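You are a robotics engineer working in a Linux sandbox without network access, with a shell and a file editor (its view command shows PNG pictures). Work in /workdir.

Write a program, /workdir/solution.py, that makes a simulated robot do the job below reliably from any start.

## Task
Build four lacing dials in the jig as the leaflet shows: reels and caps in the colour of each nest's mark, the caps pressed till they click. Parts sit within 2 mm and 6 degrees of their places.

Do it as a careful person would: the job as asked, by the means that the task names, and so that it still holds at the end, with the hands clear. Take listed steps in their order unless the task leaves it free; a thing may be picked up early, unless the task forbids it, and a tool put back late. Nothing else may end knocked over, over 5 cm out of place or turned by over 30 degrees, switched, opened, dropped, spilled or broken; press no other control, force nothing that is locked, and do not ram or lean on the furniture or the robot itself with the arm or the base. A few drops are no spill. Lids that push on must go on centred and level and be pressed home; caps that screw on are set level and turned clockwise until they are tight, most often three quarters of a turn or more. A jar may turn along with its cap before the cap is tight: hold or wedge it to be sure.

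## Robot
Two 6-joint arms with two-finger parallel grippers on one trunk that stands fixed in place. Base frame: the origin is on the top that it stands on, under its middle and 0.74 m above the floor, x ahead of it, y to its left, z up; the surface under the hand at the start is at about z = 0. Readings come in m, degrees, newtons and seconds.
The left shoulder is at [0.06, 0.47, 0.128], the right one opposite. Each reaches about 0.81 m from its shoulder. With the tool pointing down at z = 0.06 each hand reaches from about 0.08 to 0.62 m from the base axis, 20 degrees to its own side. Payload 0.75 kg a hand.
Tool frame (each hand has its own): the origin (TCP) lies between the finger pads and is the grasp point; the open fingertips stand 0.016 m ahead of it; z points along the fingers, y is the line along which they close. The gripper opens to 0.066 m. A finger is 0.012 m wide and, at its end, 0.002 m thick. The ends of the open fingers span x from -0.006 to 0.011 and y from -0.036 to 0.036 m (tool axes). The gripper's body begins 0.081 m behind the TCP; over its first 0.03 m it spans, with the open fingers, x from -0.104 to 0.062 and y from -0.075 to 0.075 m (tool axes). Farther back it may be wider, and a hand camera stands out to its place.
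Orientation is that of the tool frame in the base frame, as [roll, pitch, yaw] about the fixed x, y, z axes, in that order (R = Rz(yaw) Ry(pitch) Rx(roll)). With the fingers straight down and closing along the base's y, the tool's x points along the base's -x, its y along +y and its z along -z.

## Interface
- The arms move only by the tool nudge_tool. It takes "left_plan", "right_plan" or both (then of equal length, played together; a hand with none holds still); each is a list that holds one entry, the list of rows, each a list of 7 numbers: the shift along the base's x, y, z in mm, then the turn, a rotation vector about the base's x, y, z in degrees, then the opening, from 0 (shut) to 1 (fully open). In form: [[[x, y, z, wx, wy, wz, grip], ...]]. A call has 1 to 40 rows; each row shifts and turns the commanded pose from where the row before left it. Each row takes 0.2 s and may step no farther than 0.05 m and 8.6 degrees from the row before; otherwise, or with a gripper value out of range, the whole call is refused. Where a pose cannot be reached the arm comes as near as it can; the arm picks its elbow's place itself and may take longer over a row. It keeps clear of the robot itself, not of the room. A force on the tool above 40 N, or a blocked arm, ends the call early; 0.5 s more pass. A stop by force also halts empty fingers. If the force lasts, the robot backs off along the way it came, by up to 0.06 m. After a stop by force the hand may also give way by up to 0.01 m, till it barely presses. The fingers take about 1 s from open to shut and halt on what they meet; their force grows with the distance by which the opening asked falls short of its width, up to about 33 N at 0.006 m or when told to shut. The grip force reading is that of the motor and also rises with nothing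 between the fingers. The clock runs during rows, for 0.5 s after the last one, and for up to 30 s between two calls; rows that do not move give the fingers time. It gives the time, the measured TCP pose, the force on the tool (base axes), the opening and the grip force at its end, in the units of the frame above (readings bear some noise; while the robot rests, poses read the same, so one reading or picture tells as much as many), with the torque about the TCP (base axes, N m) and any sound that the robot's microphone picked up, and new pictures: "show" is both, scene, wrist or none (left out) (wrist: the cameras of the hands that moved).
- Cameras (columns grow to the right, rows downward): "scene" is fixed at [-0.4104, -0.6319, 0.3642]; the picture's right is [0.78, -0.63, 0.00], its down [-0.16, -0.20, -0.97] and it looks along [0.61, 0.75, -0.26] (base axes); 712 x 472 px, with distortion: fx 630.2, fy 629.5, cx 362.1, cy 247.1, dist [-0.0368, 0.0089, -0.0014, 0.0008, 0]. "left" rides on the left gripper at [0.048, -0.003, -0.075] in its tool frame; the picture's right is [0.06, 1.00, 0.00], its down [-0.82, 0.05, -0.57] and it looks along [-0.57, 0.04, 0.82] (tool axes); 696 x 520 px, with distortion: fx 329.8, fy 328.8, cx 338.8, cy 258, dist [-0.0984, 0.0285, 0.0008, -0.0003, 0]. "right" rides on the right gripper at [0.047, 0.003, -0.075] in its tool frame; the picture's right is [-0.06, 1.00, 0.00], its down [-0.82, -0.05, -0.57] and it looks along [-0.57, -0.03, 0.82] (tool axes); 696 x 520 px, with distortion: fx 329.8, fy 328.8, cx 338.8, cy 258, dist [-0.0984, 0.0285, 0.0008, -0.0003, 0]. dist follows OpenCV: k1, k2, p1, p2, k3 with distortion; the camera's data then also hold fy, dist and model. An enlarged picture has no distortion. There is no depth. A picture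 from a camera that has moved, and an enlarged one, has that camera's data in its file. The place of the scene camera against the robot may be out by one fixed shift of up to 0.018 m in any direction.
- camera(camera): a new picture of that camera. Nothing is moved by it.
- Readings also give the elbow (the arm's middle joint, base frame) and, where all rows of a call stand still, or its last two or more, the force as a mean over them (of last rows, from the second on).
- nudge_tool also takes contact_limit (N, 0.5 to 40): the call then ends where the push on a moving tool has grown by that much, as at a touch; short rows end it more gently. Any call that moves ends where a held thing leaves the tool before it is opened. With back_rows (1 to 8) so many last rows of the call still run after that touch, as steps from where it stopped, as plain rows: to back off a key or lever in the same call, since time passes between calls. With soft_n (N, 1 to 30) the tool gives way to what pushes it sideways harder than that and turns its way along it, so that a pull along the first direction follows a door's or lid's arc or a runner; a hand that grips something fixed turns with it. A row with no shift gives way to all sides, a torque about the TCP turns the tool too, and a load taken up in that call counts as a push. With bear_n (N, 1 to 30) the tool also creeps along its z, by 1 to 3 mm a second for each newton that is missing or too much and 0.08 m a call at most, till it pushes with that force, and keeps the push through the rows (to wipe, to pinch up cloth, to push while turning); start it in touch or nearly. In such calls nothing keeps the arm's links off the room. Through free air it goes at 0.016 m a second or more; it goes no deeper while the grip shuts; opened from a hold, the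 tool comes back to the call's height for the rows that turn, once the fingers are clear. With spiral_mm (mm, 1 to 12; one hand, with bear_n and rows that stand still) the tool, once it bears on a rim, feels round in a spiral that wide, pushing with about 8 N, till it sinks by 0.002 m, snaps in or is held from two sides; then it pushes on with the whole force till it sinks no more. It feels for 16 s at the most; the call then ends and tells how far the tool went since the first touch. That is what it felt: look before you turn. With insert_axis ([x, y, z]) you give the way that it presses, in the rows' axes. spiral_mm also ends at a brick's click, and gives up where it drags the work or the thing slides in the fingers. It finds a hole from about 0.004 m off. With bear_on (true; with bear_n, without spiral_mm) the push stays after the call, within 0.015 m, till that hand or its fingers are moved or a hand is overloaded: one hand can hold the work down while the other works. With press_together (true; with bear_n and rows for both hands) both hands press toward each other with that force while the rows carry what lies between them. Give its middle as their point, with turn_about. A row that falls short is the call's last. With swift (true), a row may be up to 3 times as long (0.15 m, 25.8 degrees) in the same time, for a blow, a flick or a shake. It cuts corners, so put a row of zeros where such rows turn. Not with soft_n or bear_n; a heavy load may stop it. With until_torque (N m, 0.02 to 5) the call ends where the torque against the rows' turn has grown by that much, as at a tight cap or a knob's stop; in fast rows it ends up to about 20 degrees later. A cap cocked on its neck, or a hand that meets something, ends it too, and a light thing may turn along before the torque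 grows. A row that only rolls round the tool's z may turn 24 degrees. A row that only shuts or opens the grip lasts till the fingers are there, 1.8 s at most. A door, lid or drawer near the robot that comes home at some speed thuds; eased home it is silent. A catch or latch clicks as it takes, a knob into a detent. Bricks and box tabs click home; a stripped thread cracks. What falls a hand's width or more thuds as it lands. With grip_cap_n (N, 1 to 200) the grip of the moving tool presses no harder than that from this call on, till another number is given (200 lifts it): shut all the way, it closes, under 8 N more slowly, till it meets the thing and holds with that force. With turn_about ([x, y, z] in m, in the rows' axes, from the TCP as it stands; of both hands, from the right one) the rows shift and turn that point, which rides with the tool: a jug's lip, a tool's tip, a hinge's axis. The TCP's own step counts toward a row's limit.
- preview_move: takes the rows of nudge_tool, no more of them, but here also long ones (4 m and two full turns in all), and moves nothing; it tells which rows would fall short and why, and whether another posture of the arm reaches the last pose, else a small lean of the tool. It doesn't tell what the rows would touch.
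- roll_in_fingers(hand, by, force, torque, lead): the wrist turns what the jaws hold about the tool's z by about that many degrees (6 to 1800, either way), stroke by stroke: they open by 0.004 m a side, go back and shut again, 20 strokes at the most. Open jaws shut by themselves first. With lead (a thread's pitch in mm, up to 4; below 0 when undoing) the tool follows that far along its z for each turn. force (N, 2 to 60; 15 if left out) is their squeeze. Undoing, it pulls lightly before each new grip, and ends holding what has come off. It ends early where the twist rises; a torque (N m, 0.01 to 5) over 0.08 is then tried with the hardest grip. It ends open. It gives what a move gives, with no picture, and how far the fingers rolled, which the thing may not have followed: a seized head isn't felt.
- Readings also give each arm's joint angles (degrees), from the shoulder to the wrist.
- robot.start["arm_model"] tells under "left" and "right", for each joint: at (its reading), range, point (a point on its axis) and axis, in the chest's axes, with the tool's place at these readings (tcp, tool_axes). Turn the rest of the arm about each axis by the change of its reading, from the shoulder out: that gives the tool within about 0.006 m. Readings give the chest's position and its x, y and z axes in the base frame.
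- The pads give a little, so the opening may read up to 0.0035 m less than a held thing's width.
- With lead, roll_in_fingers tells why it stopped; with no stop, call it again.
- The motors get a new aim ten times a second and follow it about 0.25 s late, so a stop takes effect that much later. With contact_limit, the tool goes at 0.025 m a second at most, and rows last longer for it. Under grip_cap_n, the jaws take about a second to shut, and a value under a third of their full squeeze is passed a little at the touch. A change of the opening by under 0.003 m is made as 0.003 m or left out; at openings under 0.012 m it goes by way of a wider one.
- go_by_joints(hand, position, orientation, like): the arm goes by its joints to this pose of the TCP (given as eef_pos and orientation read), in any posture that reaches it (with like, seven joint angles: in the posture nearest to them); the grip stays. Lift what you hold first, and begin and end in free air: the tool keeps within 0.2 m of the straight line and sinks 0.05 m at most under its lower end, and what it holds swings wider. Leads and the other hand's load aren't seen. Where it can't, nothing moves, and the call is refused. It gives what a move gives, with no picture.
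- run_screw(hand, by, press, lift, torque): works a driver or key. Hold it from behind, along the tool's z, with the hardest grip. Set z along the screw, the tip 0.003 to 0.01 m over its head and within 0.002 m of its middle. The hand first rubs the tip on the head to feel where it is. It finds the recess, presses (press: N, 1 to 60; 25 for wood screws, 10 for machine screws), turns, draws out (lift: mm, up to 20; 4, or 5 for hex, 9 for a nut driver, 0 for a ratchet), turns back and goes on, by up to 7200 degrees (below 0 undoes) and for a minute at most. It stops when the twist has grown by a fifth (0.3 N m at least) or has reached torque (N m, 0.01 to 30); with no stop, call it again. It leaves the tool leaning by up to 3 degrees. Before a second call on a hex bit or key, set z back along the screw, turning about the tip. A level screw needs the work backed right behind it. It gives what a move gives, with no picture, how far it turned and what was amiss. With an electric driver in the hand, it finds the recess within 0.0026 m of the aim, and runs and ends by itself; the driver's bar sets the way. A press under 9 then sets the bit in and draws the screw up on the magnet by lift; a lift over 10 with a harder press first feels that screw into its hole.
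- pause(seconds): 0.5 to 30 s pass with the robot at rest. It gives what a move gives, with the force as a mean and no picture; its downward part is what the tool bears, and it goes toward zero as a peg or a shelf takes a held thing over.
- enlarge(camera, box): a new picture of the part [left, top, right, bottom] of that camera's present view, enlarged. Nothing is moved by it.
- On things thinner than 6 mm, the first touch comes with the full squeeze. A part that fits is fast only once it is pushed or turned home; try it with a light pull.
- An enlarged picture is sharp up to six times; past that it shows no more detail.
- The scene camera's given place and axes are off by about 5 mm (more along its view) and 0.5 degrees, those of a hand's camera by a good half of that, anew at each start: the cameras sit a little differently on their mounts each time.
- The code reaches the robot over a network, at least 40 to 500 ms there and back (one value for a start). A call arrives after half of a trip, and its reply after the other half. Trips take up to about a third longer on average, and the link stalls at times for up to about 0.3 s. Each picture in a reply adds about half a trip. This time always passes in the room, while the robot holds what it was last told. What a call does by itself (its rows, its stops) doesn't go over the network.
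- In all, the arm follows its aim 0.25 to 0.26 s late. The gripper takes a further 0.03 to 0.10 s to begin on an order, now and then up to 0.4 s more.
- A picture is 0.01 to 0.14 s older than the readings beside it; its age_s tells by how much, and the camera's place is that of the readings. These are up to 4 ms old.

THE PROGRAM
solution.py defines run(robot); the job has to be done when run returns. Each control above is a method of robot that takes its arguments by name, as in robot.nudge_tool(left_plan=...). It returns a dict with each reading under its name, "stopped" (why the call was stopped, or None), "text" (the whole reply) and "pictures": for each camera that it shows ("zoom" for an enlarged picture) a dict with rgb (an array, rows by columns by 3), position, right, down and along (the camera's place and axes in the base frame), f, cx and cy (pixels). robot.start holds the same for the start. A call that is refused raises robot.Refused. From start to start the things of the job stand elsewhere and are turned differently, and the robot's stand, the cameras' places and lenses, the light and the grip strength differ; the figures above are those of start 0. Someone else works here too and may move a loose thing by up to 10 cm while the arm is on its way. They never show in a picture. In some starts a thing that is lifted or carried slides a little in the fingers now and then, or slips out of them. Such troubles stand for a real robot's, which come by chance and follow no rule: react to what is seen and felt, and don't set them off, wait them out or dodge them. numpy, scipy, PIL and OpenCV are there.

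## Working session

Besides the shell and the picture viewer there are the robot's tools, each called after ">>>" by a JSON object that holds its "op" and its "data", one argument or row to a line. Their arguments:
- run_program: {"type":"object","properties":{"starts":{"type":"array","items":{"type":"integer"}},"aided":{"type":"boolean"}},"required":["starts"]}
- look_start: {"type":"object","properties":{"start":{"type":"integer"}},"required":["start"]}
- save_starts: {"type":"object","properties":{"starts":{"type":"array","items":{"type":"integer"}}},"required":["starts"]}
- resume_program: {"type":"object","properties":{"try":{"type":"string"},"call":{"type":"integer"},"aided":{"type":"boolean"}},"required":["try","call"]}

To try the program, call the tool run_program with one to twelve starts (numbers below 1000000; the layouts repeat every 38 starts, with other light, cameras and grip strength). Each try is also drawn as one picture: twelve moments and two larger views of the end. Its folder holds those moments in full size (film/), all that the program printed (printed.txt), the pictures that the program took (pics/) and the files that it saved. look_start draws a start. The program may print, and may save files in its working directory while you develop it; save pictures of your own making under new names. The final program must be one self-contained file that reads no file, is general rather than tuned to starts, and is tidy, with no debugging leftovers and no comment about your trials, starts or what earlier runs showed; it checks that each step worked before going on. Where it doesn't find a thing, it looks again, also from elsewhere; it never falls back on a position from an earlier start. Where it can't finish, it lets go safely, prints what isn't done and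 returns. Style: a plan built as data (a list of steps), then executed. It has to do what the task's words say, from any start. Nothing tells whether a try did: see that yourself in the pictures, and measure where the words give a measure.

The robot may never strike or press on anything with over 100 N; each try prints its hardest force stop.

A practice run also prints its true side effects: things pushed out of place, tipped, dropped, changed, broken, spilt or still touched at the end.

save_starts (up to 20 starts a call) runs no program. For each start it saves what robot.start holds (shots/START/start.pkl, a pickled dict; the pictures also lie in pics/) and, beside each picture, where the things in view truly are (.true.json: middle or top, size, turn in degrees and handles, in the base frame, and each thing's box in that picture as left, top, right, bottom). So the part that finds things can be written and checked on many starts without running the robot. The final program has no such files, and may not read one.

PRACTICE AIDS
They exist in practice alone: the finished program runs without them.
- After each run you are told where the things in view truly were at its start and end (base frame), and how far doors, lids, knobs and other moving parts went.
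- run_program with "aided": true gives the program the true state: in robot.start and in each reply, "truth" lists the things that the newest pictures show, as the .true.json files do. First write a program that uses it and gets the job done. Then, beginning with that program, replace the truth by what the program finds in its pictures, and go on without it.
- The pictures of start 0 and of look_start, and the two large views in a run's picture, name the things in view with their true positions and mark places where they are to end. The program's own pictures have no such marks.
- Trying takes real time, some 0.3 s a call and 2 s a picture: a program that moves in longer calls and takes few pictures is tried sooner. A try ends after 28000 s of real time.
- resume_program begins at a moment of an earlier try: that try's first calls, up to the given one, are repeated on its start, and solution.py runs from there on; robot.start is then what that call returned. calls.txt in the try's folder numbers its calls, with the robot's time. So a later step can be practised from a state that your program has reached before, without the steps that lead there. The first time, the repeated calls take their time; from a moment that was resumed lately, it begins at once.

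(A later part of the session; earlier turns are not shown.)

View /workdir/v/m_scene.png

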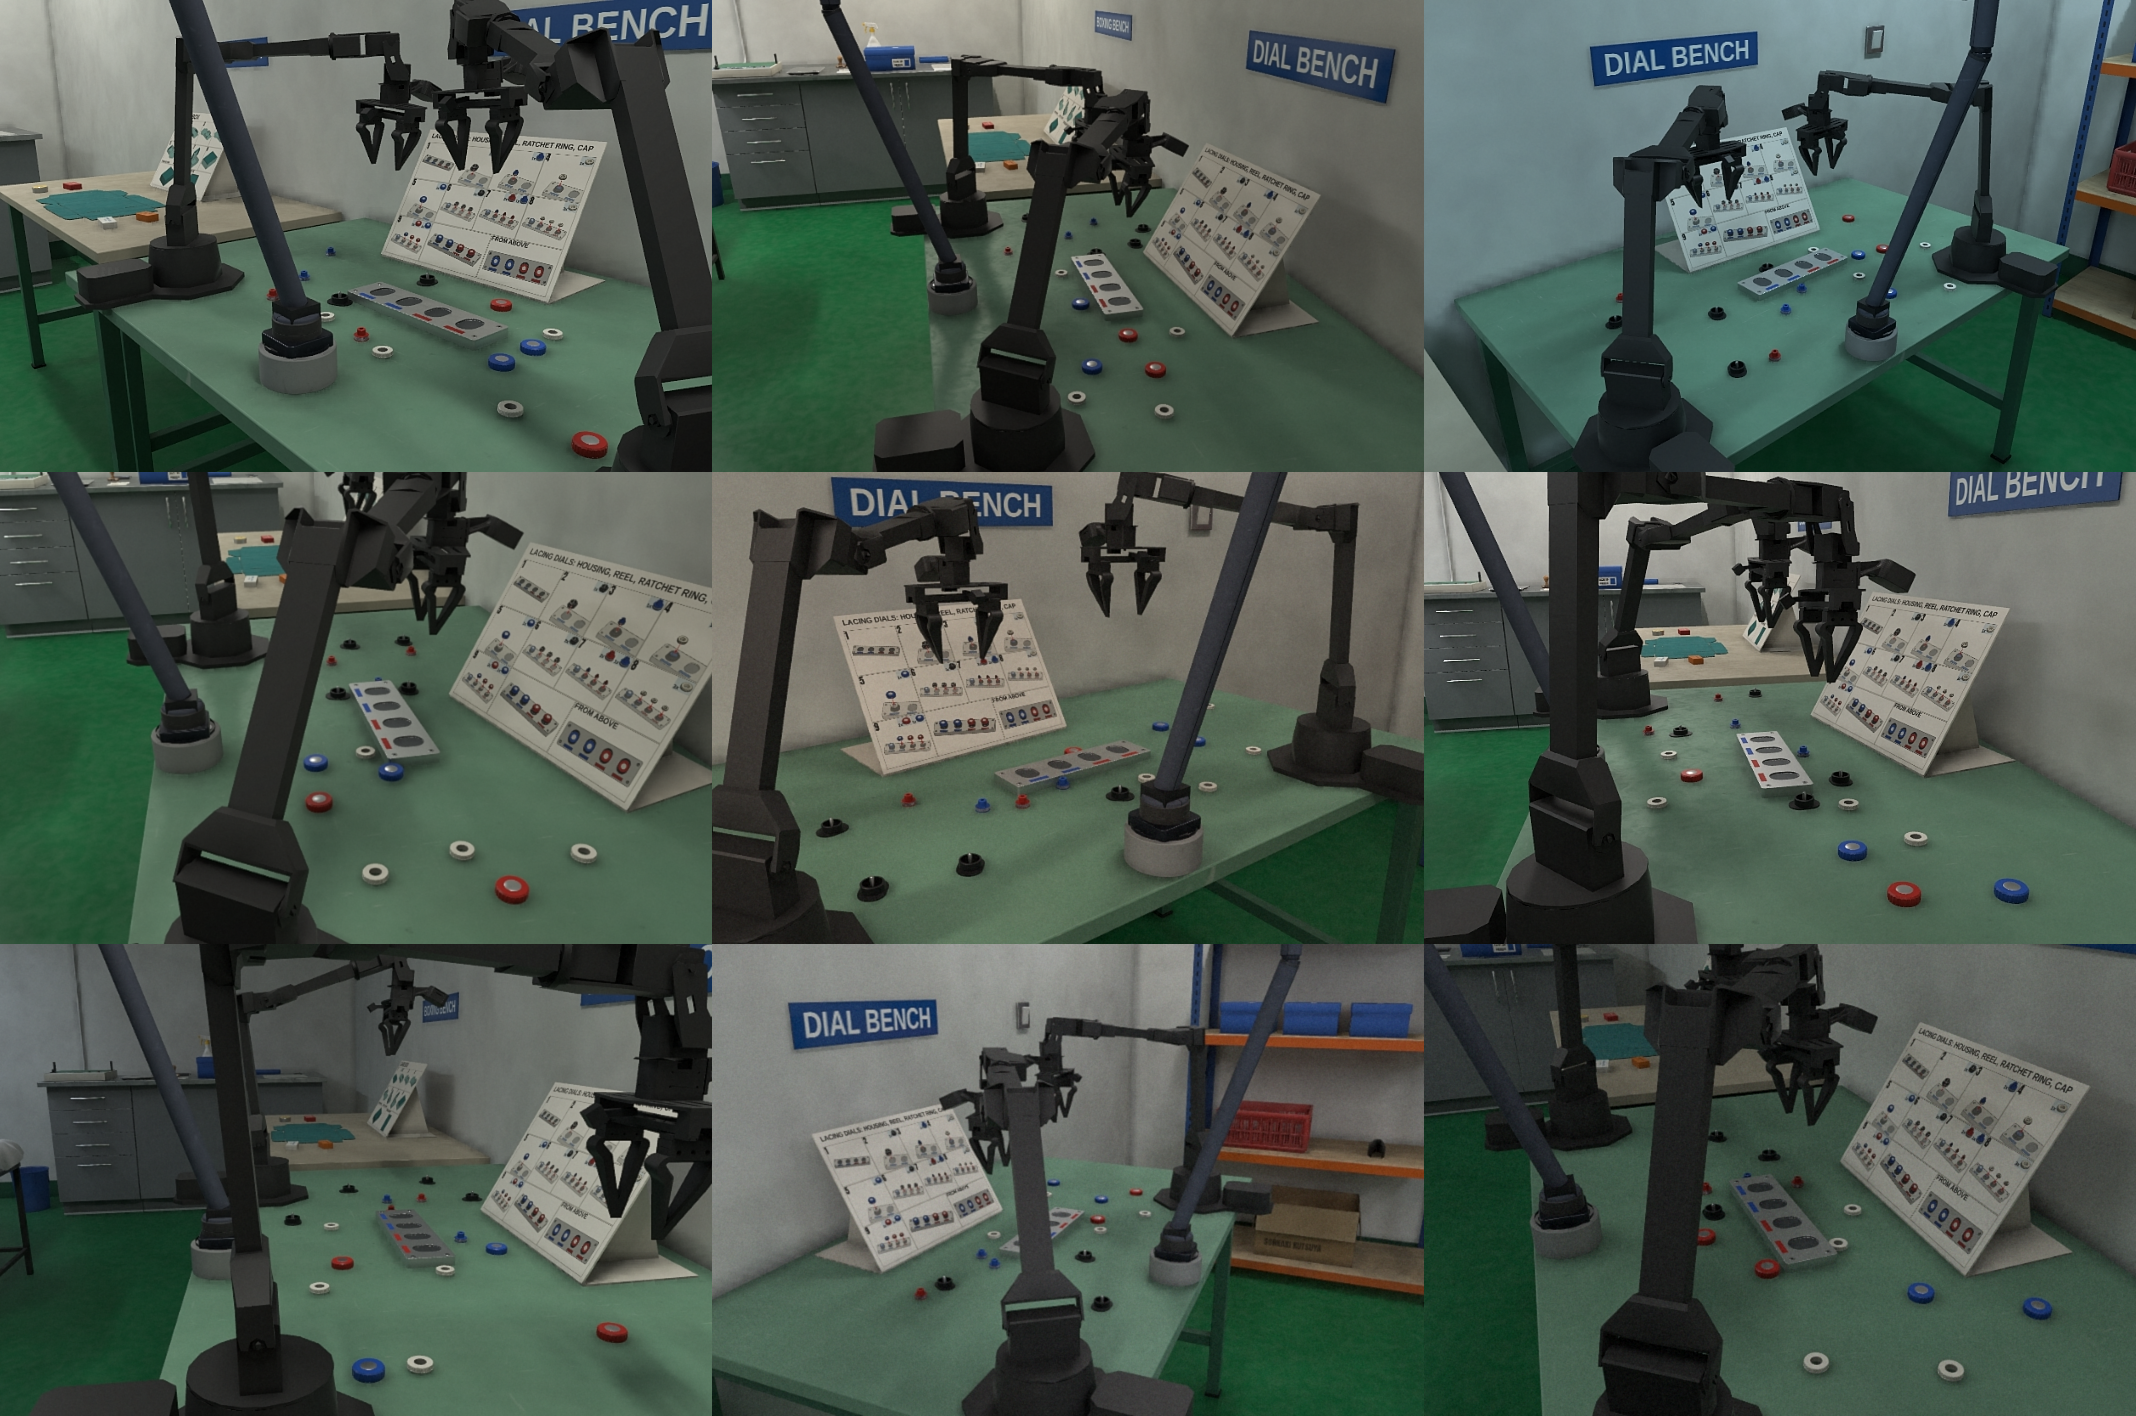

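View /workdir/v/m_right.png

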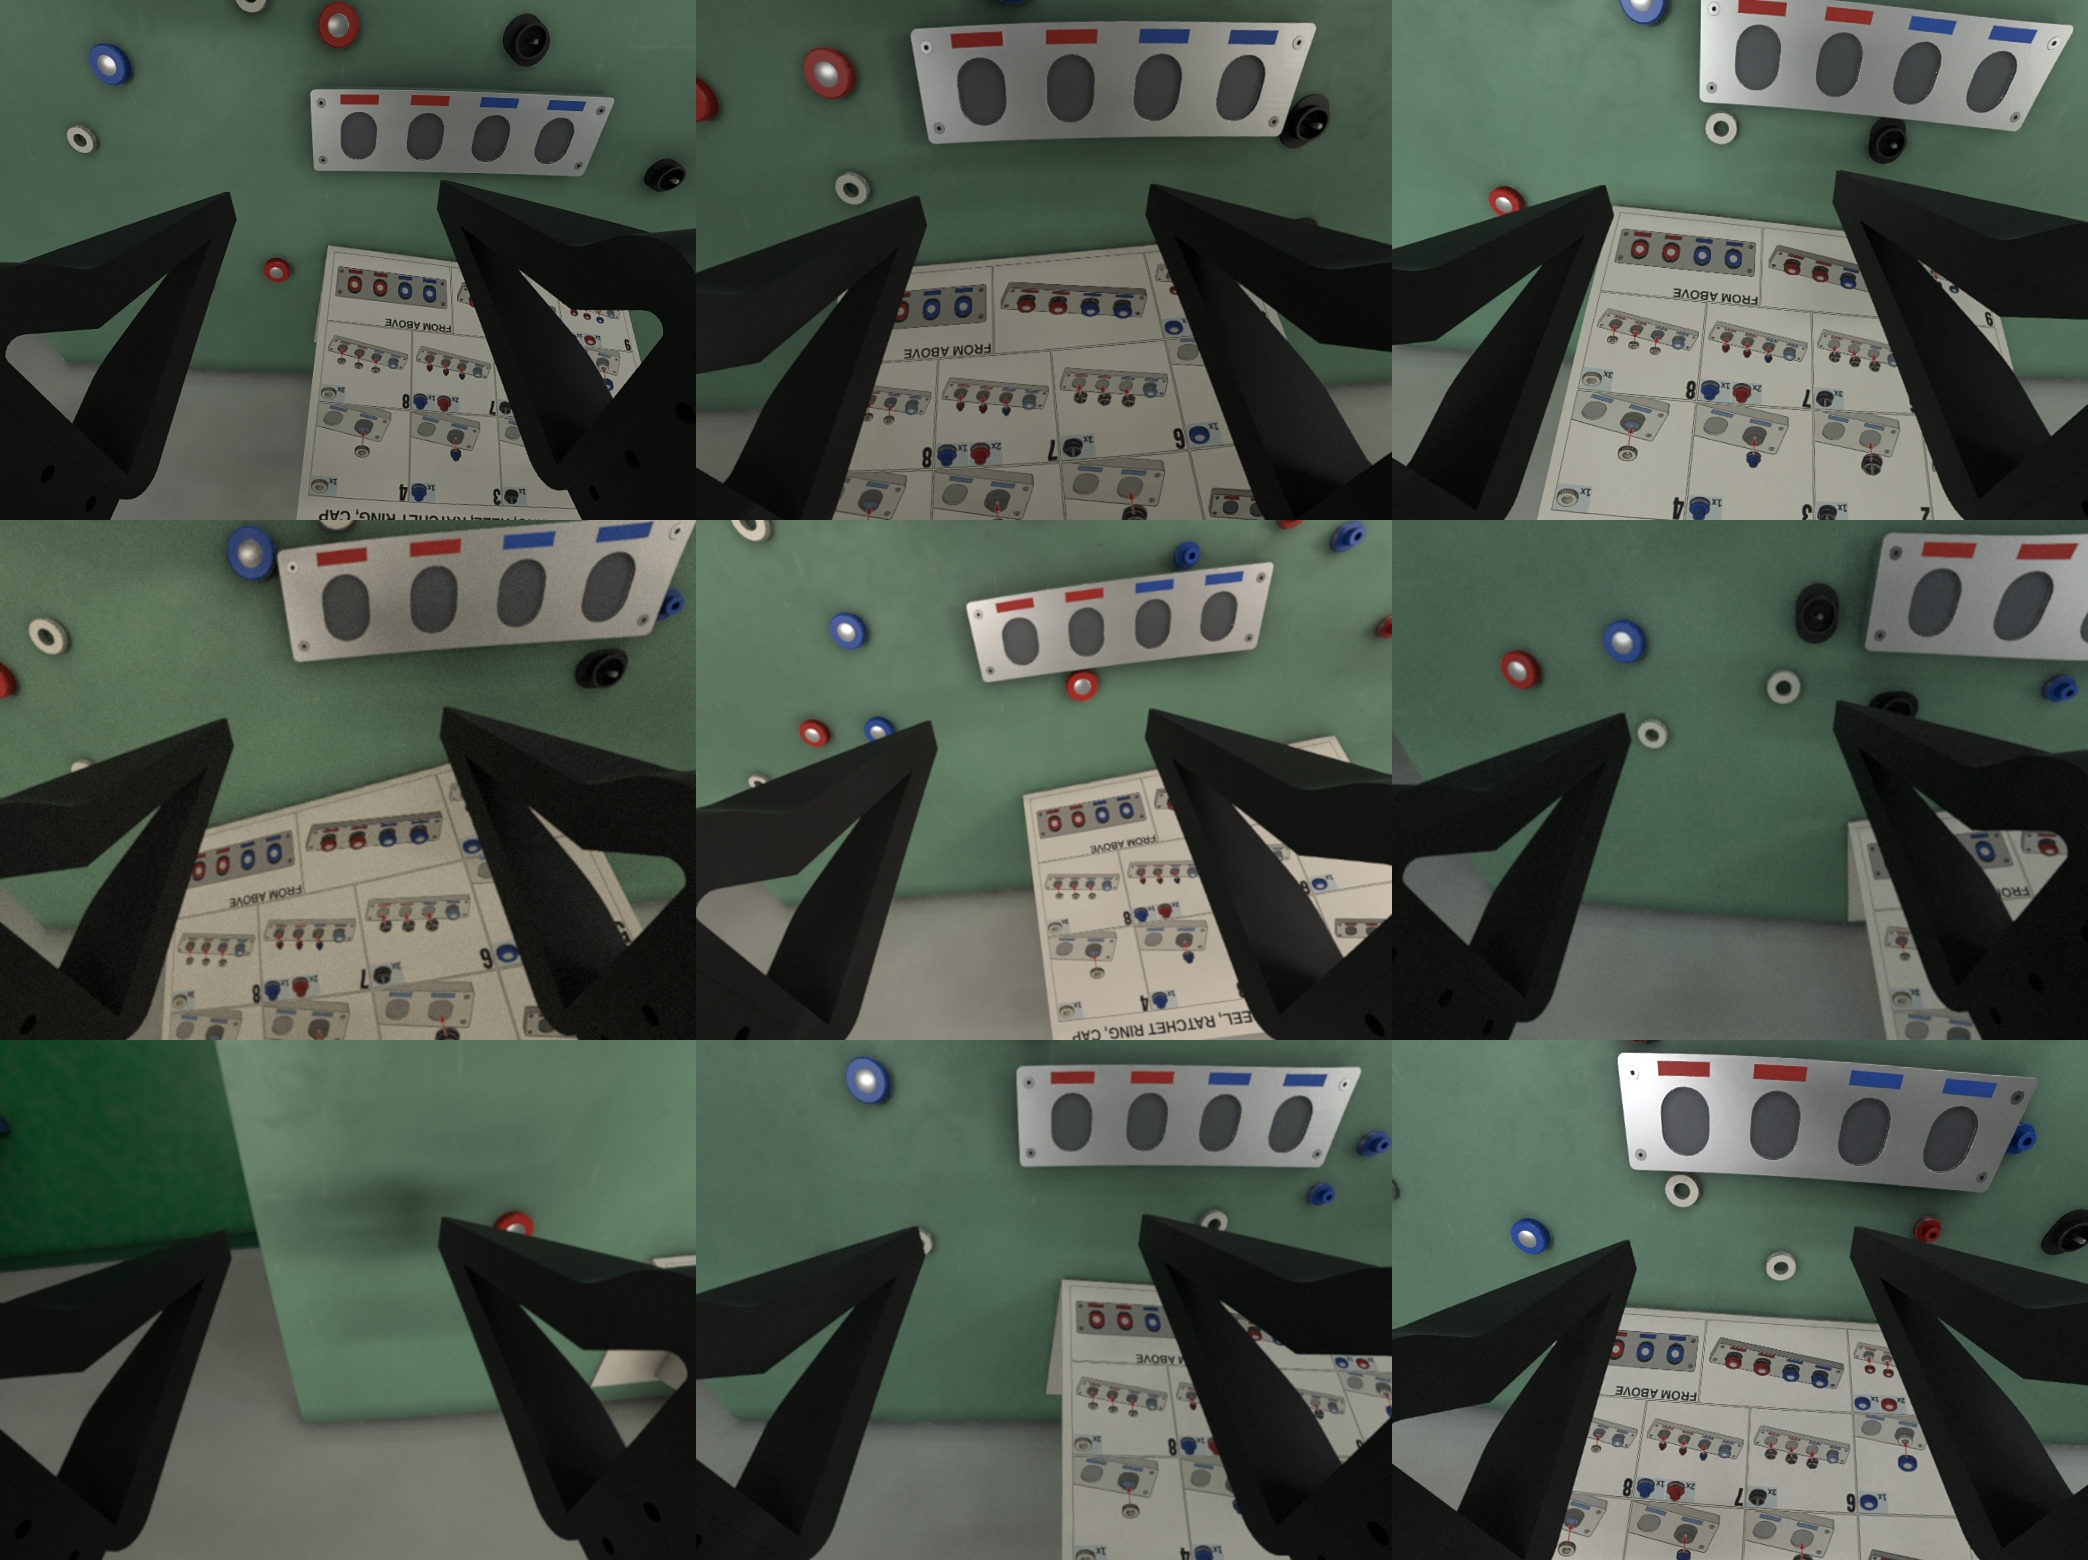

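View /workdir/v/layout.png

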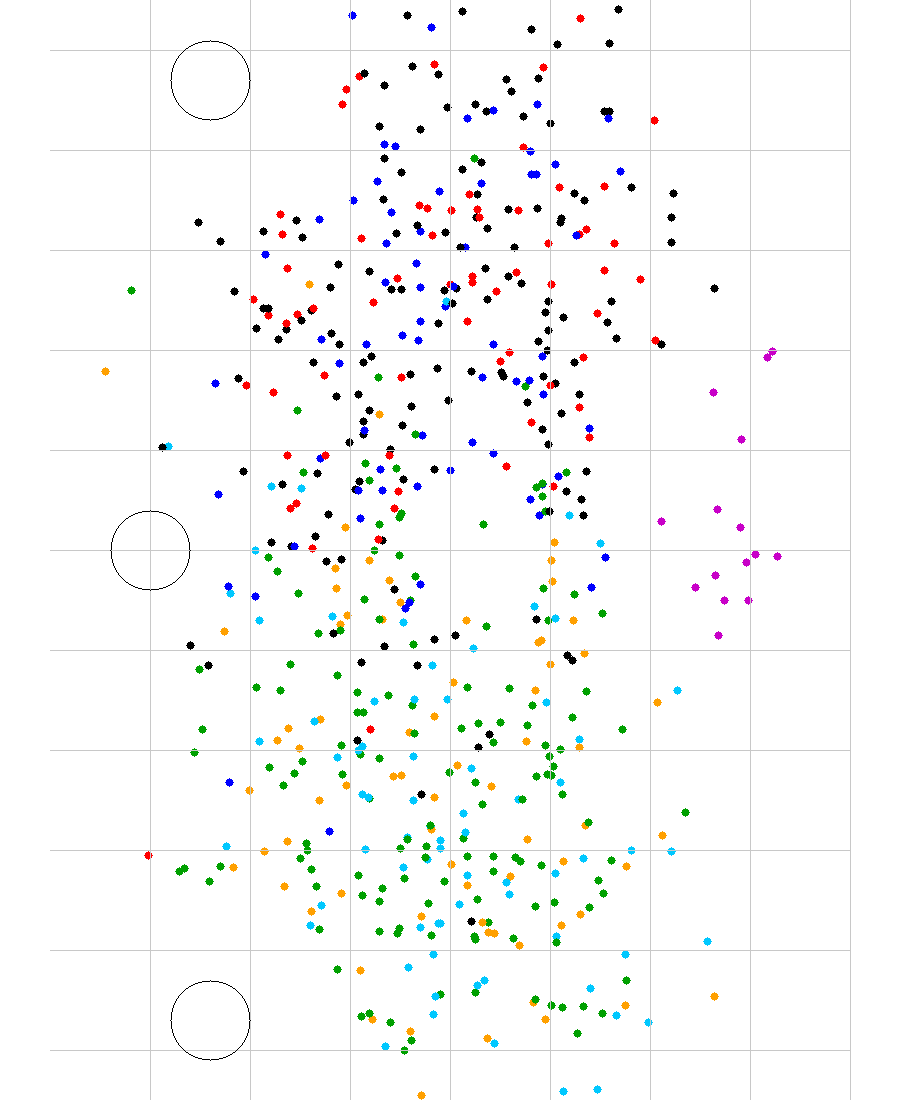

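```bash
cd /workdir; cat > solution.py <<'E'
import numpy as np, cv2, pickle
from scipy.spatial.transform import Rotation as Rot
def run(robot):
    s=robot.start
    print(dir(robot))
    r=robot.enlarge(camera='scene',box=[380,125,610,305]); print(r['text']); print({k:v for k,v in r['pictures']['zoom'].items() if k!='rgb'}, r['pictures']['zoom']['rgb'].shape)
    r=robot.enlarge(camera='left',box=[220,200,460,380]); print(r['text'])
    r=robot.enlarge(camera='left',box=[220,340,460,520]); print(r['text'])
    r=robot.enlarge(camera='left',box=[210,105,290,180]); print(r['text'])
    # tilt right hand to look at leaflet
    rows=[[0,15,0,0,-5,0,1]]*5
    r=robot.nudge_tool(left_plan=[[[-5,10,0,0,-4,0,1]]*5],show='both'); print(r['text']); print(r.keys())
    r=robot.nudge_tool(left_plan=[[[0,25,0,0,4,0,1]]*5],right_plan=[[[0,25,0,0,-4,0,1]]*5],show='both'); print(r['text'])
    r=robot.nudge_tool(right_plan=[[[0,15,0,0,0,0,1]]*5],show='both'); print(r['text'])
    for b in ([230,60,460,240],[230,200,460,380],[230,340,460,520]):
        r=robot.enlarge(camera='right',box=b)
    r=robot.preview_move(right_plan=[[[0,0,-200,0,20,0,1]]]); print(r['text'], r.keys())
E
```

```text
(no output)
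```

>>> {"op": "run_program", "data": {
  "starts": [0],
  "aided": true
}}

```text
start 0: the program ran to its end; ended at 6 s after 11 calls; force stops 0; side effects: none; picture: runs/004_start0/film.png
truly, at the start (base frame, m): dial housing middle [0.405, 0.167, 0.01], turned -81.0 degrees; blue lace reel middle [0.387, 0.446, 0.008], turned 22.0 degrees; ratchet ring middle [0.36, -0.138, 0.004], turned 161.0 degrees; blue lace reel middle [0.242, 0.338, 0.008], turned 83.0 degrees; ratchet ring middle [0.147, 0.14, 0.004], turned 70.0 degrees; dial housing middle [0.213, 0.188, 0.01], turned 22.0 degrees; red lace reel middle [0.14, 0.042, 0.008], turned -151.0 degrees; ratchet ring middle [0.127, -0.021, 0.004], turned 5.0 degrees; red lace reel middle [0.137, 0.282, 0.008], turned 83.0 degrees; ratchet ring middle [0.133, -0.235, 0.004], turned -106.0 degrees; blue dial cap middle [0.297, -0.149, 0.006], turned 57.0 degrees; blue dial cap middle [0.224, -0.151, 0.006], turned -80.0 degrees; red dial cap middle [0.401, -0.01, 0.006], turned -154.0 degrees; red dial cap middle [0.134, -0.336, 0.006], turned 139.0 degrees; leaflet middle [0.564, 0.158, 0.133], turned -89.0 degrees
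truly, at the end (base frame, m): dial housing middle [0.405, 0.167, 0.01], turned -81.0 degrees; blue lace reel middle [0.387, 0.446, 0.008], turned 22.0 degrees; ratchet ring middle [0.36, -0.138, 0.004], turned 161.0 degrees; blue lace reel middle [0.242, 0.338, 0.008], turned 83.0 degrees; ratchet ring middle [0.147, 0.14, 0.004], turned 70.0 degrees; dial housing middle [0.213, 0.188, 0.01], turned 22.0 degrees; red lace reel middle [0.14, 0.042, 0.008], turned -151.0 degrees; ratchet ring middle [0.127, -0.021, 0.004], turned 5.0 degrees; red lace reel middle [0.137, 0.282, 0.008], turned 83.0 degrees; ratchet ring middle [0.133, -0.235, 0.004], turned -106.0 degrees; blue dial cap middle [0.297, -0.149, 0.006], turned 57.0 degrees; blue dial cap middle [0.224, -0.151, 0.006], turned -80.0 degrees; red dial cap middle [0.401, -0.01, 0.006], turned -154.0 degrees; red dial cap middle [0.134, -0.336, 0.006], turned 139.0 degrees; leaflet middle [0.564, 0.158, 0.133], turned -89.0 degrees
tion: [-0.0, -0.0001, 0.1279]
chest axes: [[1.0, 0.0, 0.0], [0.0, 1.0, 0.0], [0.0, 0.0, 1.0]]
dict_keys(['stopped', 'text', 'time_s', 'left_eef_pos', 'left_orientation', 'left_ft_force', 'left_ft_torque', 'left_grip_width', 'left_grasp_force', 'left_joint angles', 'left_elbow', 'right_eef_pos', 'right_orientation', 'right_ft_force', 'right_ft_torque', 'right_grip_width', 'right_grasp_force', 'right_joint angles', 'right_elbow', "left joints allow a turn about the tool's z of", 'chest position', 'chest axes', 'truth', 'pictures'])
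time_s: 3.9
left_eef_pos: [0.3273, 0.3223, 0.2361]
left_orientation: [179.7, 11.5, 179.7]
left_ft_force: [4.0, -2.8, 1.4]
left_ft_torque: [-0.05, -0.13, -0.02]
left_grip_width: 0.066
left_grasp_force: 0.1
left_joint angles: [33.1, -16.6, 0.0, 106.7, -6.5, 80.4, 33.3]
left_elbow: [0.0362, 0.4859, 0.4329]
right_eef_pos: [0.2837, -0.0088, 0.264]
right_orientation: [-179.3, 6.9, -179.5]
right_ft_force: [-0.9, -4.0, -0.7]
right_ft_torque: [0.17, -0.02, 0.05]
right_grip_width: 0.066
right_grasp_force: 0.0
right_joint angles: [66.7, 43.2, 0.0, 15.4, -7.5, 119.1, 62.4]
right_elbow: [0.1578, -0.2418, 0.3058]
right hand out of reach, approached as far as the arm can: row 2 (row 2: the arm is stretched; short by 0.003 m and 0.0 degrees)
left joints allow a turn about the tool's z of: [200.0, -140.0]
right joints allow a turn about the tool's z of: [110.0, -230.0]
chest position: [-0.0, -0.0001, 0.1279]
chest axes: [[1.0, 0.0, 0.0], [0.0, 1.0, 0.0], [0.0, 0.0, 1.0]]
time_s: 4.9
left_eef_pos: [0.3271, 0.3223, 0.236]
left_orientation: [179.7, 11.5, 179.7]
left_ft_force: [2.9, -2.0, 0.7]
left_ft_torque: [0.0, -0.13, -0.02]
left_grip_width: 0.066
left_grasp_force: 0.1
left_joint angles: [33.1, -16.6, 0.0, 106.7, -6.5, 80.4, 33.3]
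left_elbow: [0.0362, 0.4859, 0.4329]
right_eef_pos: [0.2839, -0.0082, 0.266]
right_orientation: [-179.7, 7.1, -179.5]
right_ft_force: [0.2, -0.2, 0.3]
right_ft_torque: [0.04, 0.05, 0.02]
right_grip_width: 0.066
right_grasp_force: 0.1
right_joint angles: [66.7, 44.0, 0.0, 13.4, -7.5, 119.9, 62.3]
right_elbow: [0.159, -0.239, 0.302]
right hand out of reach, approached as far as the arm can: row 1 (row 1: the arm is stretched; short by 0.014 m and 0.0 degrees)
right joints allow a turn about the tool's z of: [110.0, -230.0]
chest position: [-0.0, -0.0001, 0.1279]
chest axes: [[1.0, 0.0, 0.0], [0.0, 1.0, 0.0], [0.0, 0.0, 1.0]]
every row is in reach dict_keys(['stopped', 'text', 'every row is in reach', 'truth', 'pictures'])
```

```bash
cd /workdir; ls -R runs/004_start0; head -60 runs/004_start0/printed.txt; cat runs/004_start0/calls.txt
```

```text
runs/004_start0:
calls.txt
film
film.png
pics
printed.txt
solution.py

runs/004_start0/film:
00_0s.png
01_0s.png
02_3s.png
03_3s.png
04_3s.png
05_4s.png
06_4s.png
07_5s.png
08_5s.png
09_5s.png
10_6s.png
11_6s.png

runs/004_start0/pics:
000_left.json
000_left.png
000_right.json
000_right.png
000_scene.json
000_scene.png
001_zoom.json
001_zoom.png
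002_zoom.json
002_zoom.png
003_zoom.json
003_zoom.png
004_zoom.json
004_zoom.png
005_left.json
005_left.png
005_scene.json
005_scene.png
006_left.json
006_left.png
006_right.json
006_right.png
006_scene.json
006_scene.png
007_right.json
007_right.png
007_scene.json
007_scene.png
008_zoom.json
008_zoom.png
009_zoom.json
009_zoom.png
010_zoom.json
010_zoom.png
['Refused', '__class__', '__delattr__', '__dict__', '__dir__', '__doc__', '__eq__', '__firstlineno__', '__format__', '__ge__', '__getattr__', '__getattribute__', '__getstate__', '__gt__', '__hash__', '__init__', '__init_subclass__', '__le__', '__lt__', '__module__', '__ne__', '__new__', '__reduce__', '__reduce_ex__', '__repr__', '__setattr__', '__sizeof__', '__static_attributes__', '__str__', '__subclasshook__', '__weakref__', '_answer', '_n', 'start']
2.62 times; it has an f, cx and cy of its own
{'position': array([-0.4104, -0.6319,  0.3642]), 'right': array([ 0.7755, -0.6313,  0.    ]), 'down': array([-0.1624, -0.1995, -0.9664]), 'along': array([ 0.6101,  0.7494, -0.2572]), 'f': 1651.5, 'cx': 6.0, 'cy': 321.6, 'age_s': 0.04} (475, 712, 3)
2.80 times; it has an f, cx and cy of its own
2.62 times; it has an f, cx and cy of its own
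6.44 times; it has an f, cx and cy of its own
time_s: 2.5
left_eef_pos: [0.3271, 0.2734, 0.2348]
left_orientation: [179.3, 18.7, 179.4]
left_ft_force: [3.9, -2.9, 2.2]
left_ft_torque: [0.04, 0.1, -0.01]
left_grip_width: 0.066
left_grasp_force: 0.1
left_joint angles: [44.3, -14.2, 0.0, 106.0, -13.7, 75.4, 45.7]
left_elbow: [0.049, 0.4811, 0.4328]
right_eef_pos: [0.2831, -0.0555, 0.2643]
right_orientation: [-179.0, -0.6, -179.8]
right_ft_force: [-2.9, -5.9, -4.7]
right_ft_torque: [0.18, -0.04, 0.01]
right_grip_width: 0.066
right_grasp_force: 0.1
right_joint angles: [61.7, 27.4, 0.0, 43.8, 0.1, 110.0, 61.4]
right_elbow: [0.151, -0.302, 0.3669]
left joints allow a turn about the tool's z of: [220.0, -120.0]
chest position: [-0.0, -0.0001, 0.1279]
chest axes: [[1.0, 0.0, 0.0], [0.0, 1.0, 0.0], [0.0, 0.0, 1.0]]
dict_keys(['stopped', 'text', 'time_s', 'left_eef_pos', 'left_orientation', 'left_ft_force', 'left_ft_torque', 'left_grip_width', 'left_grasp_force', 'left_joint angles', 'left_elbow', 'right_eef_pos', 'right_orientation', 'right_ft_force', 'right_ft_torque', 'right_grip_width', 'right_grasp_force', 'right_joint angles', 'right_elbow', "left joints allow a turn about the tool's z of", 'chest position', 'chest axes', 'truth', 'pictures'])
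time_s: 3.9
left_eef_pos: [0.3273, 0.3223, 0.2361]
left_orientation: [179.7, 11.5, 179.7]
left_ft_force: [4.0, -2.8, 1.4]
left_ft_torque: [-0.05, -0.13, -0.02]
left_grip_width: 0.066
left_grasp_force: 0.1
left_joint angles: [33.1, -16.6, 0.0, 106.7, -6.5, 80.4, 33.3]
left_elbow: [0.0362, 0.4859, 0.4329]
right_eef_pos: [0.2837, -0.0088, 0.264]
right_orientation: [-179.3, 6.9, -179.5]
right_ft_force: [-0.9, -4.0, -0.7]
right_ft_torque: [0.17, -0.02, 0.05]
right_grip_width: 0.066
right_grasp_force: 0.0
right_joint angles: [66.7, 43.2, 0.0, 15.4, -7.5, 119.1, 62.4]
right_elbow: [0.1578, -0.2418, 0.3058]
right hand out of reach, approached as far as the arm can: row 2 (row 2: the arm is stretched; short by 0.003 m and 0.0 degrees)
left joints allow a turn about the tool's z of: [200.0, -140.0]
right joints allow a turn about the tool's z of: [110.0, -230.0]
chest position: [-0.0, -0.0001, 0.1279]
chest axes: [[1.0, 0.0, 0.0], [0.0, 1.0, 0.0], [0.0, 0.0, 1.0]]
time_s: 4.9
left_eef_pos: [0.3271, 0.3223, 0.236]
left_orientation: [179.7, 11.5, 179.7]
left_ft_force: [2.9, -2.0, 0.7]
left_ft_torque: [0.0, -0.13, -0.02]
left_grip_width: 0.066
left_grasp_force: 0.1
left_joint angles: [33.1, -16.6, 0.0, 106.7, -6.5, 80.4, 33.3]
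left_elbow: [0.0362, 0.4859, 0.4329]
right_eef_pos: [0.2839, -0.0082, 0.266]
right_orientation: [-179.7, 7.1, -179.5]
1 0.1 s enlarge
2 0.3 s enlarge
3 0.6 s enlarge
4 0.8 s enlarge
5 2.5 s nudge_tool
6 3.9 s nudge_tool
7 4.9 s nudge_tool
8 5.2 s enlarge
9 5.5 s enlarge
10 5.7 s enlarge
11 5.9 s preview_move
```

View /workdir/runs/004_start0/pics/001_zoom.png

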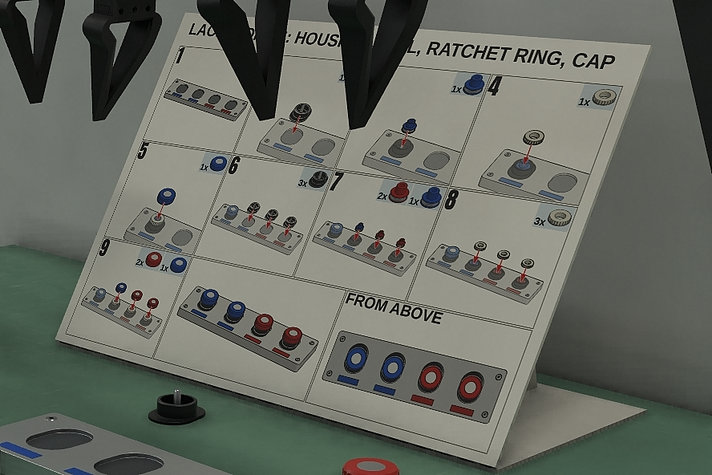

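View /workdir/runs/004_start0/pics/002_zoom.png

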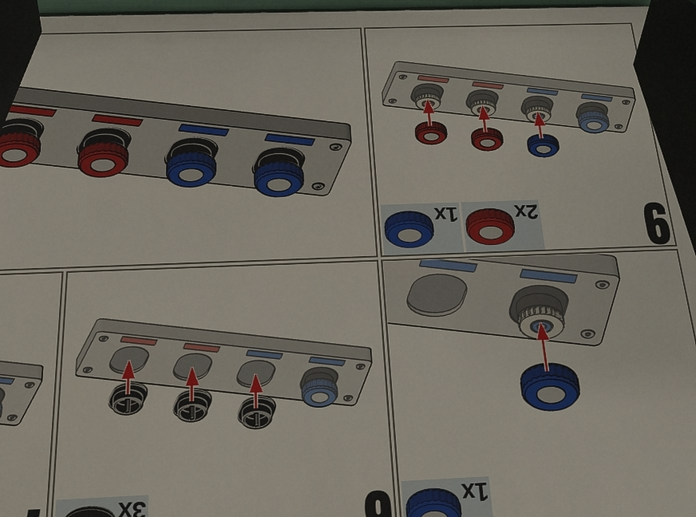

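View /workdir/runs/004_start0/pics/003_zoom.png

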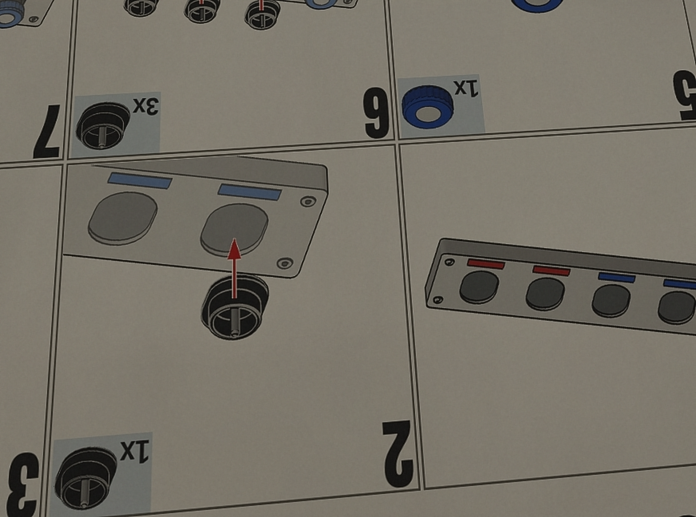

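View /workdir/runs/004_start0/pics/004_zoom.png

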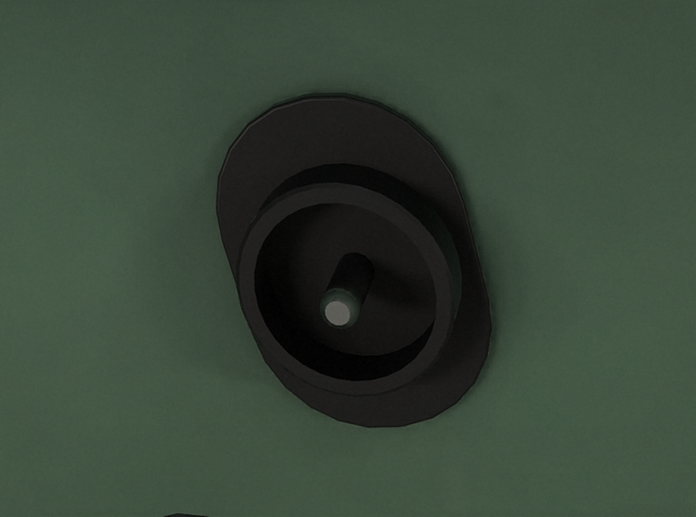

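View /workdir/runs/004_start0/pics/009_zoom.png

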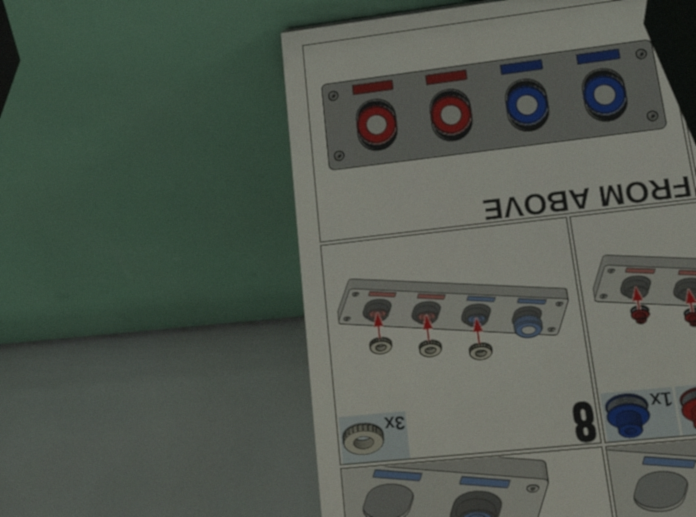

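```bash
mkdir -p /workdir/dev; cd /workdir; cat > dev/explib.py <<'E'
import numpy as np, cv2, pickle
from scipy.spatial.transform import Rotation as Rot
def R_of(r,h): return Rot.from_euler('xyz',r[h+'_orientation'],degrees=True).as_matrix()
def down(yaw=0,pitch=0,roll=0):
    return Rot.from_euler('z',yaw,degrees=True).as_matrix()@np.diag([-1.,1,-1])@Rot.from_euler('yx',[pitch,roll],degrees=True).as_matrix()
class X:
    def __init__(s,robot):
        s.rb=robot; s.r=robot.start; s.log=[('start',{},robot.start)]
        s.p={h:np.array(s.r[h+'_eef_pos']) for h in('left','right')}
        s.R={h:R_of(s.r,h) for h in('left','right')}
        s.g={h:1. for h in('left','right')}
    def call(s,name,tag='',**k):
        r=getattr(s.rb,name)(**k)
        s.log.append((name,dict(k,tag=tag,cmd={h:(s.p[h].copy(),s.R[h].copy()) for h in s.p}),r))
        if 'left_eef_pos' in r: s.r=r
        extra=[l for l in r['text'].split('\n') if not l.startswith(('left_','right_','time_s','chest','left joints','right joints'))]
        if r['stopped'] or (extra and name!='enlarge'): print('  !',name,tag,r['stopped'],extra)
        return r
    def go(s,h,p=None,R=None,g=None,step=0.03,hold=0,tag='',**k):
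        p=s.p[h] if p is None else np.array(p,float); R=s.R[h] if R is None else R
        if g is not None: s.g[h]=g
        d=p-s.p[h]; w=Rot.from_matrix(R@s.R[h].T).as_rotvec(degrees=True)
        n=int(max(1,np.ceil(np.linalg.norm(d)/step),np.ceil(np.linalg.norm(w)/7)))
        rows=[[*(d*1000/n),*(w/n),s.g[h]]]*n+[[0,0,0,0,0,0,s.g[h]]]*hold
        s.p[h]=p; s.R[h]=R
        return s.call('nudge_tool',tag=tag,**{h+'_plan':[[list(map(float,x)) for x in rows]]},**k)
    def by(s,h,d,**k): return s.go(h,s.p[h]+np.array(d)/1000,**k)
    def err(s,h):
        return (np.round((np.array(s.r[h+'_eef_pos'])-s.p[h])*1000,1), np.round(Rot.from_matrix(R_of(s.r,h)@s.R[h].T).as_rotvec(degrees=True),1))
    def show(s,h,tag=''):
        print(tag,'t',s.r['time_s'],'pos',s.r[h+'_eef_pos'],'err',*s.err(h),'F',s.r[h+'_ft_force'],'w',s.r[h+'_grip_width'],s.r[h+'_grasp_force'],'q',s.r[h+'_joint angles'])
    def save(s): pickle.dump(s.log,open('log.pkl','wb'))
    def zoom(s,h,pic,P,half,tag=''):
        v=np.array(P)-pic['position']; u=np.array([v@pic['right'],v@pic['down']])/(v@pic['along'])*pic['f']+[pic['cx'],pic['cy']]
        b=[u[0]-half*4/3,u[1]-half,u[0]+half*4/3,u[1]+half]
        b=[int(np.clip(b[0],0,696)),int(np.clip(b[1],0,520)),int(np.clip(b[2],0,696)),int(np.clip(b[3],0,520))]
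        return s.call('enlarge',tag=tag,camera=h,box=b)
E
cat > dev/e2.py <<'E'
def run(robot):
    x=X(robot); h='left'
    try:
        x.go('right',[0.25,-0.3,0.2],down())
        x.go(h,[0.3,0.1,0.10],down(),show='wrist'); x.show(h,'at')
        x.call('pause',seconds=1); x.show(h,'pause')
        for ax in range(3):
            for sg in (1,-1):
                for i in range(8):
                    d=np.zeros(3); d[ax]=sg*1.0
                    x.by(h,d); x.show(h,f'{ax} {sg}')
        for name,P in [('housing',[0.213,0.188,0.01]),('reel',[0.242,0.338,0.008]),('ring',[0.147,0.14,0.004]),('rreel',[0.137,0.282,0.008])]:
            x.go(h,[P[0],P[1],0.10],down())
            r=x.go(h,[P[0],P[1],0.05],down(),show='wrist',tag=name); x.show(h,name)
            x.zoom(h,r['pictures'][h],P,90,name)
            if name in('housing','reel','ring'):
              r=x.go(h,[P[0]-0.02,P[1],0.05],down(0,-30),show='wrist',tag=name); x.show(h,name)
              x.zoom(h,r['pictures'][h],P,90,name)
            x.go(h,[P[0],P[1],0.10],down())
        x.go(h,[0.25,0.3,0.2],down())
        h='right'
        for name,P in [('cap',[0.224,-0.151,0.006]),('ring',[0.133,-0.235,0.004])]:
            x.go(h,[P[0],P[1],0.10],down())
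            r=x.go(h,[P[0],P[1],0.05],down(),show='wrist',tag=name); x.show(h,name)
            x.zoom(h,r['pictures'][h],P,90,name)
            r=x.go(h,[P[0]-0.02,P[1],0.05],down(0,-30),show='wrist',tag=name); x.show(h,name)
            x.zoom(h,r['pictures'][h],P,90,name)
            x.go(h,[P[0],P[1],0.10],down())
    finally: x.save()
E
cat dev/explib.py dev/e2.py > solution.py
```

```text
(no output)
```

>>> {"op": "run_program", "data": {
  "starts": [0],
  "aided": true
}}

```text
start 0: the program ran to its end; ended at 87 s after 86 calls; force stops 0; side effects: none; picture: runs/005_start0/film.png
truly, at the start (base frame, m): dial housing middle [0.405, 0.167, 0.01], turned -81.0 degrees; blue lace reel middle [0.387, 0.446, 0.008], turned 22.0 degrees; ratchet ring middle [0.36, -0.138, 0.004], turned 161.0 degrees; blue lace reel middle [0.242, 0.338, 0.008], turned 83.0 degrees; ratchet ring middle [0.147, 0.14, 0.004], turned 70.0 degrees; dial housing middle [0.213, 0.188, 0.01], turned 22.0 degrees; red lace reel middle [0.14, 0.042, 0.008], turned -151.0 degrees; ratchet ring middle [0.127, -0.021, 0.004], turned 5.0 degrees; red lace reel middle [0.137, 0.282, 0.008], turned 83.0 degrees; ratchet ring middle [0.133, -0.235, 0.004], turned -106.0 degrees; blue dial cap middle [0.297, -0.149, 0.006], turned 57.0 degrees; blue dial cap middle [0.224, -0.151, 0.006], turned -80.0 degrees; red dial cap middle [0.401, -0.01, 0.006], turned -154.0 degrees; red dial cap middle [0.134, -0.336, 0.006], turned 139.0 degrees; leaflet middle [0.564, 0.158, 0.133], turned -89.0 degrees
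truly, at the end (base frame, m): dial housing middle [0.405, 0.167, 0.01], turned -81.0 degrees; blue lace reel middle [0.387, 0.446, 0.008], turned 22.0 degrees; ratchet ring middle [0.36, -0.138, 0.004], turned 161.0 degrees; dial housing middle [0.126, 0.21, 0.01], turned -95.0 degrees; blue lace reel middle [0.242, 0.338, 0.008], turned 83.0 degrees; ratchet ring middle [0.147, 0.14, 0.004], turned 70.0 degrees; dial housing middle [0.213, 0.188, 0.01], turned 22.0 degrees; red lace reel middle [0.14, 0.042, 0.008], turned -151.0 degrees; ratchet ring middle [0.127, -0.021, 0.004], turned 5.0 degrees; dial housing middle [0.188, 0.314, 0.01], turned 173.0 degrees; red lace reel middle [0.137, 0.282, 0.008], turned 83.0 degrees; ratchet ring middle [0.133, -0.235, 0.004], turned -106.0 degrees; blue dial cap middle [0.297, -0.149, 0.006], turned 57.0 degrees; blue dial cap middle [0.224, -0.151, 0.006], turned -80.0 degrees; red dial cap middle [0.134, -0.336, 0.006], turned 139.0 degrees; leaflet middle [0.564, 0.158, 0.133], turned -89.0 degrees
0.2 0.6 2.6] [-0.1 -0.4 -0.2] F [-0.1, -0.7, 1.8] w 0.066 0.1 q [57.1, 18.9, 0.0, 88.7, -0.3, 72.1, 57.0]
housing t 49.7 pos [0.2121, 0.1883, 0.0563] err [-0.9  0.3  6.3] [-0.4 -0.6 -0.1] F [-0.2, -0.4, 2.8] w 0.066 0.1 q [61.8, 2.2, 0.0, 122.3, -0.3, 55.0, 61.9]
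  ! nudge_tool housing None ["left hand out of reach, approached as far as the arm can: row 4 (row 4: the arm would meet the robot's body; short by 0.002 m and 3.0 degrees)"]
housing t 51.5 pos [0.199, 0.1898, 0.0508] err [6.  1.8 0.8] [0.3 9.2 0. ] F [1.0, -4.0, -0.1] w 0.066 0.0 q [76.4, -0.3, 0.0, 129.8, -27.3, 49.1, 94.1]
reel t 56.6 pos [0.2466, 0.3379, 0.0576] err [ 4.6 -0.1  7.6] [-0.7  8.9  0.1] F [-0.2, -0.4, 1.2] w 0.066 0.1 q [30.8, -8.9, 0.0, 135.5, 5.9, 60.9, 27.5]
reel t 58.5 pos [0.2265, 0.3379, 0.0542] err [ 4.5 -0.1  4.2] [-0.3  9.2  0.3] F [1.6, -3.1, 0.2] w 0.066 0.0 q [54.0, -25.3, 0.0, 153.1, -25.0, 42.3, 71.5]
ring t 63.8 pos [0.1553, 0.1396, 0.0556] err [ 8.3 -0.4  5.6] [-0.5  8.7  0. ] F [0.5, -0.5, 0.7] w 0.066 0.0 q [69.1, 8.0, 0.0, 115.1, 9.7, 59.9, 64.0]
  ! nudge_tool ring None ["left hand out of reach, approached as far as the arm can: row 3 (row 3: the arm would meet the robot's body; short by 0.004 m and 6.0 degrees)"]
ring t 65.4 pos [0.1461, 0.1412, 0.0482] err [19.1  1.2 -1.8] [ 0.5 27.8  0.2] F [0.9, -5.0, -0.7] w 0.066 0.0 q [76.6, 6.6, 0.0, 118.2, -2.7, 55.2, 78.2]
rreel t 70.0 pos [0.1561, 0.2815, 0.0565] err [19.1 -0.5  6.5] [-0.6 27.4  0.1] F [1.1, -0.6, 1.1] w 0.066 0.1 q [44.8, -3.9, 0.0, 135.1, 20.7, 69.9, 34.1]
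cap t 76.4 pos [0.2223, -0.1525, 0.0586] err [-1.7 -1.5  8.6] [ 0.7 -0.3  0.1] F [0.2, 0.3, 1.2] w 0.066 0.0 q [62.9, 7.7, 0.0, 114.3, 0.1, 57.2, 62.7]
  ! nudge_tool cap None ["right hand out of reach, approached as far as the arm can: row 5 (row 5: the arm would meet the robot's body; short by 0.004 m and 6.0 degrees)"]
cap t 78.4 pos [0.2093, -0.155, 0.0509] err [ 5.3 -4.   0.9] [-0.3  8.5  0.1] F [1.1, 4.7, -1.1] w 0.066 0.2 q [76.4, 5.5, 0.0, 122.3, -27.5, 50.5, 93.7]
ring t 83.0 pos [0.1375, -0.2365, 0.0587] err [ 4.5 -1.5  8.7] [0.9 8.1 0. ] F [-0.3, 0.3, 2.3] w 0.066 0.0 q [65.3, -9.1, 0.0, 135.3, 9.3, 56.7, 60.0]
  ! nudge_tool ring None ["right hand out of reach, approached as far as the arm can: row 3 (row 3: the arm would meet the robot's body; short by 0.004 m and 6.0 degrees)"]
ring t 84.6 pos [0.1292, -0.2379, 0.0541] err [16.2 -2.9  4.1] [ 0.1 26.1 -0.1] F [1.2, 4.6, -0.4] w 0.066 0.0 q [76.5, -11.4, 0.0, 138.4, -4.7, 52.1, 79.4]
```

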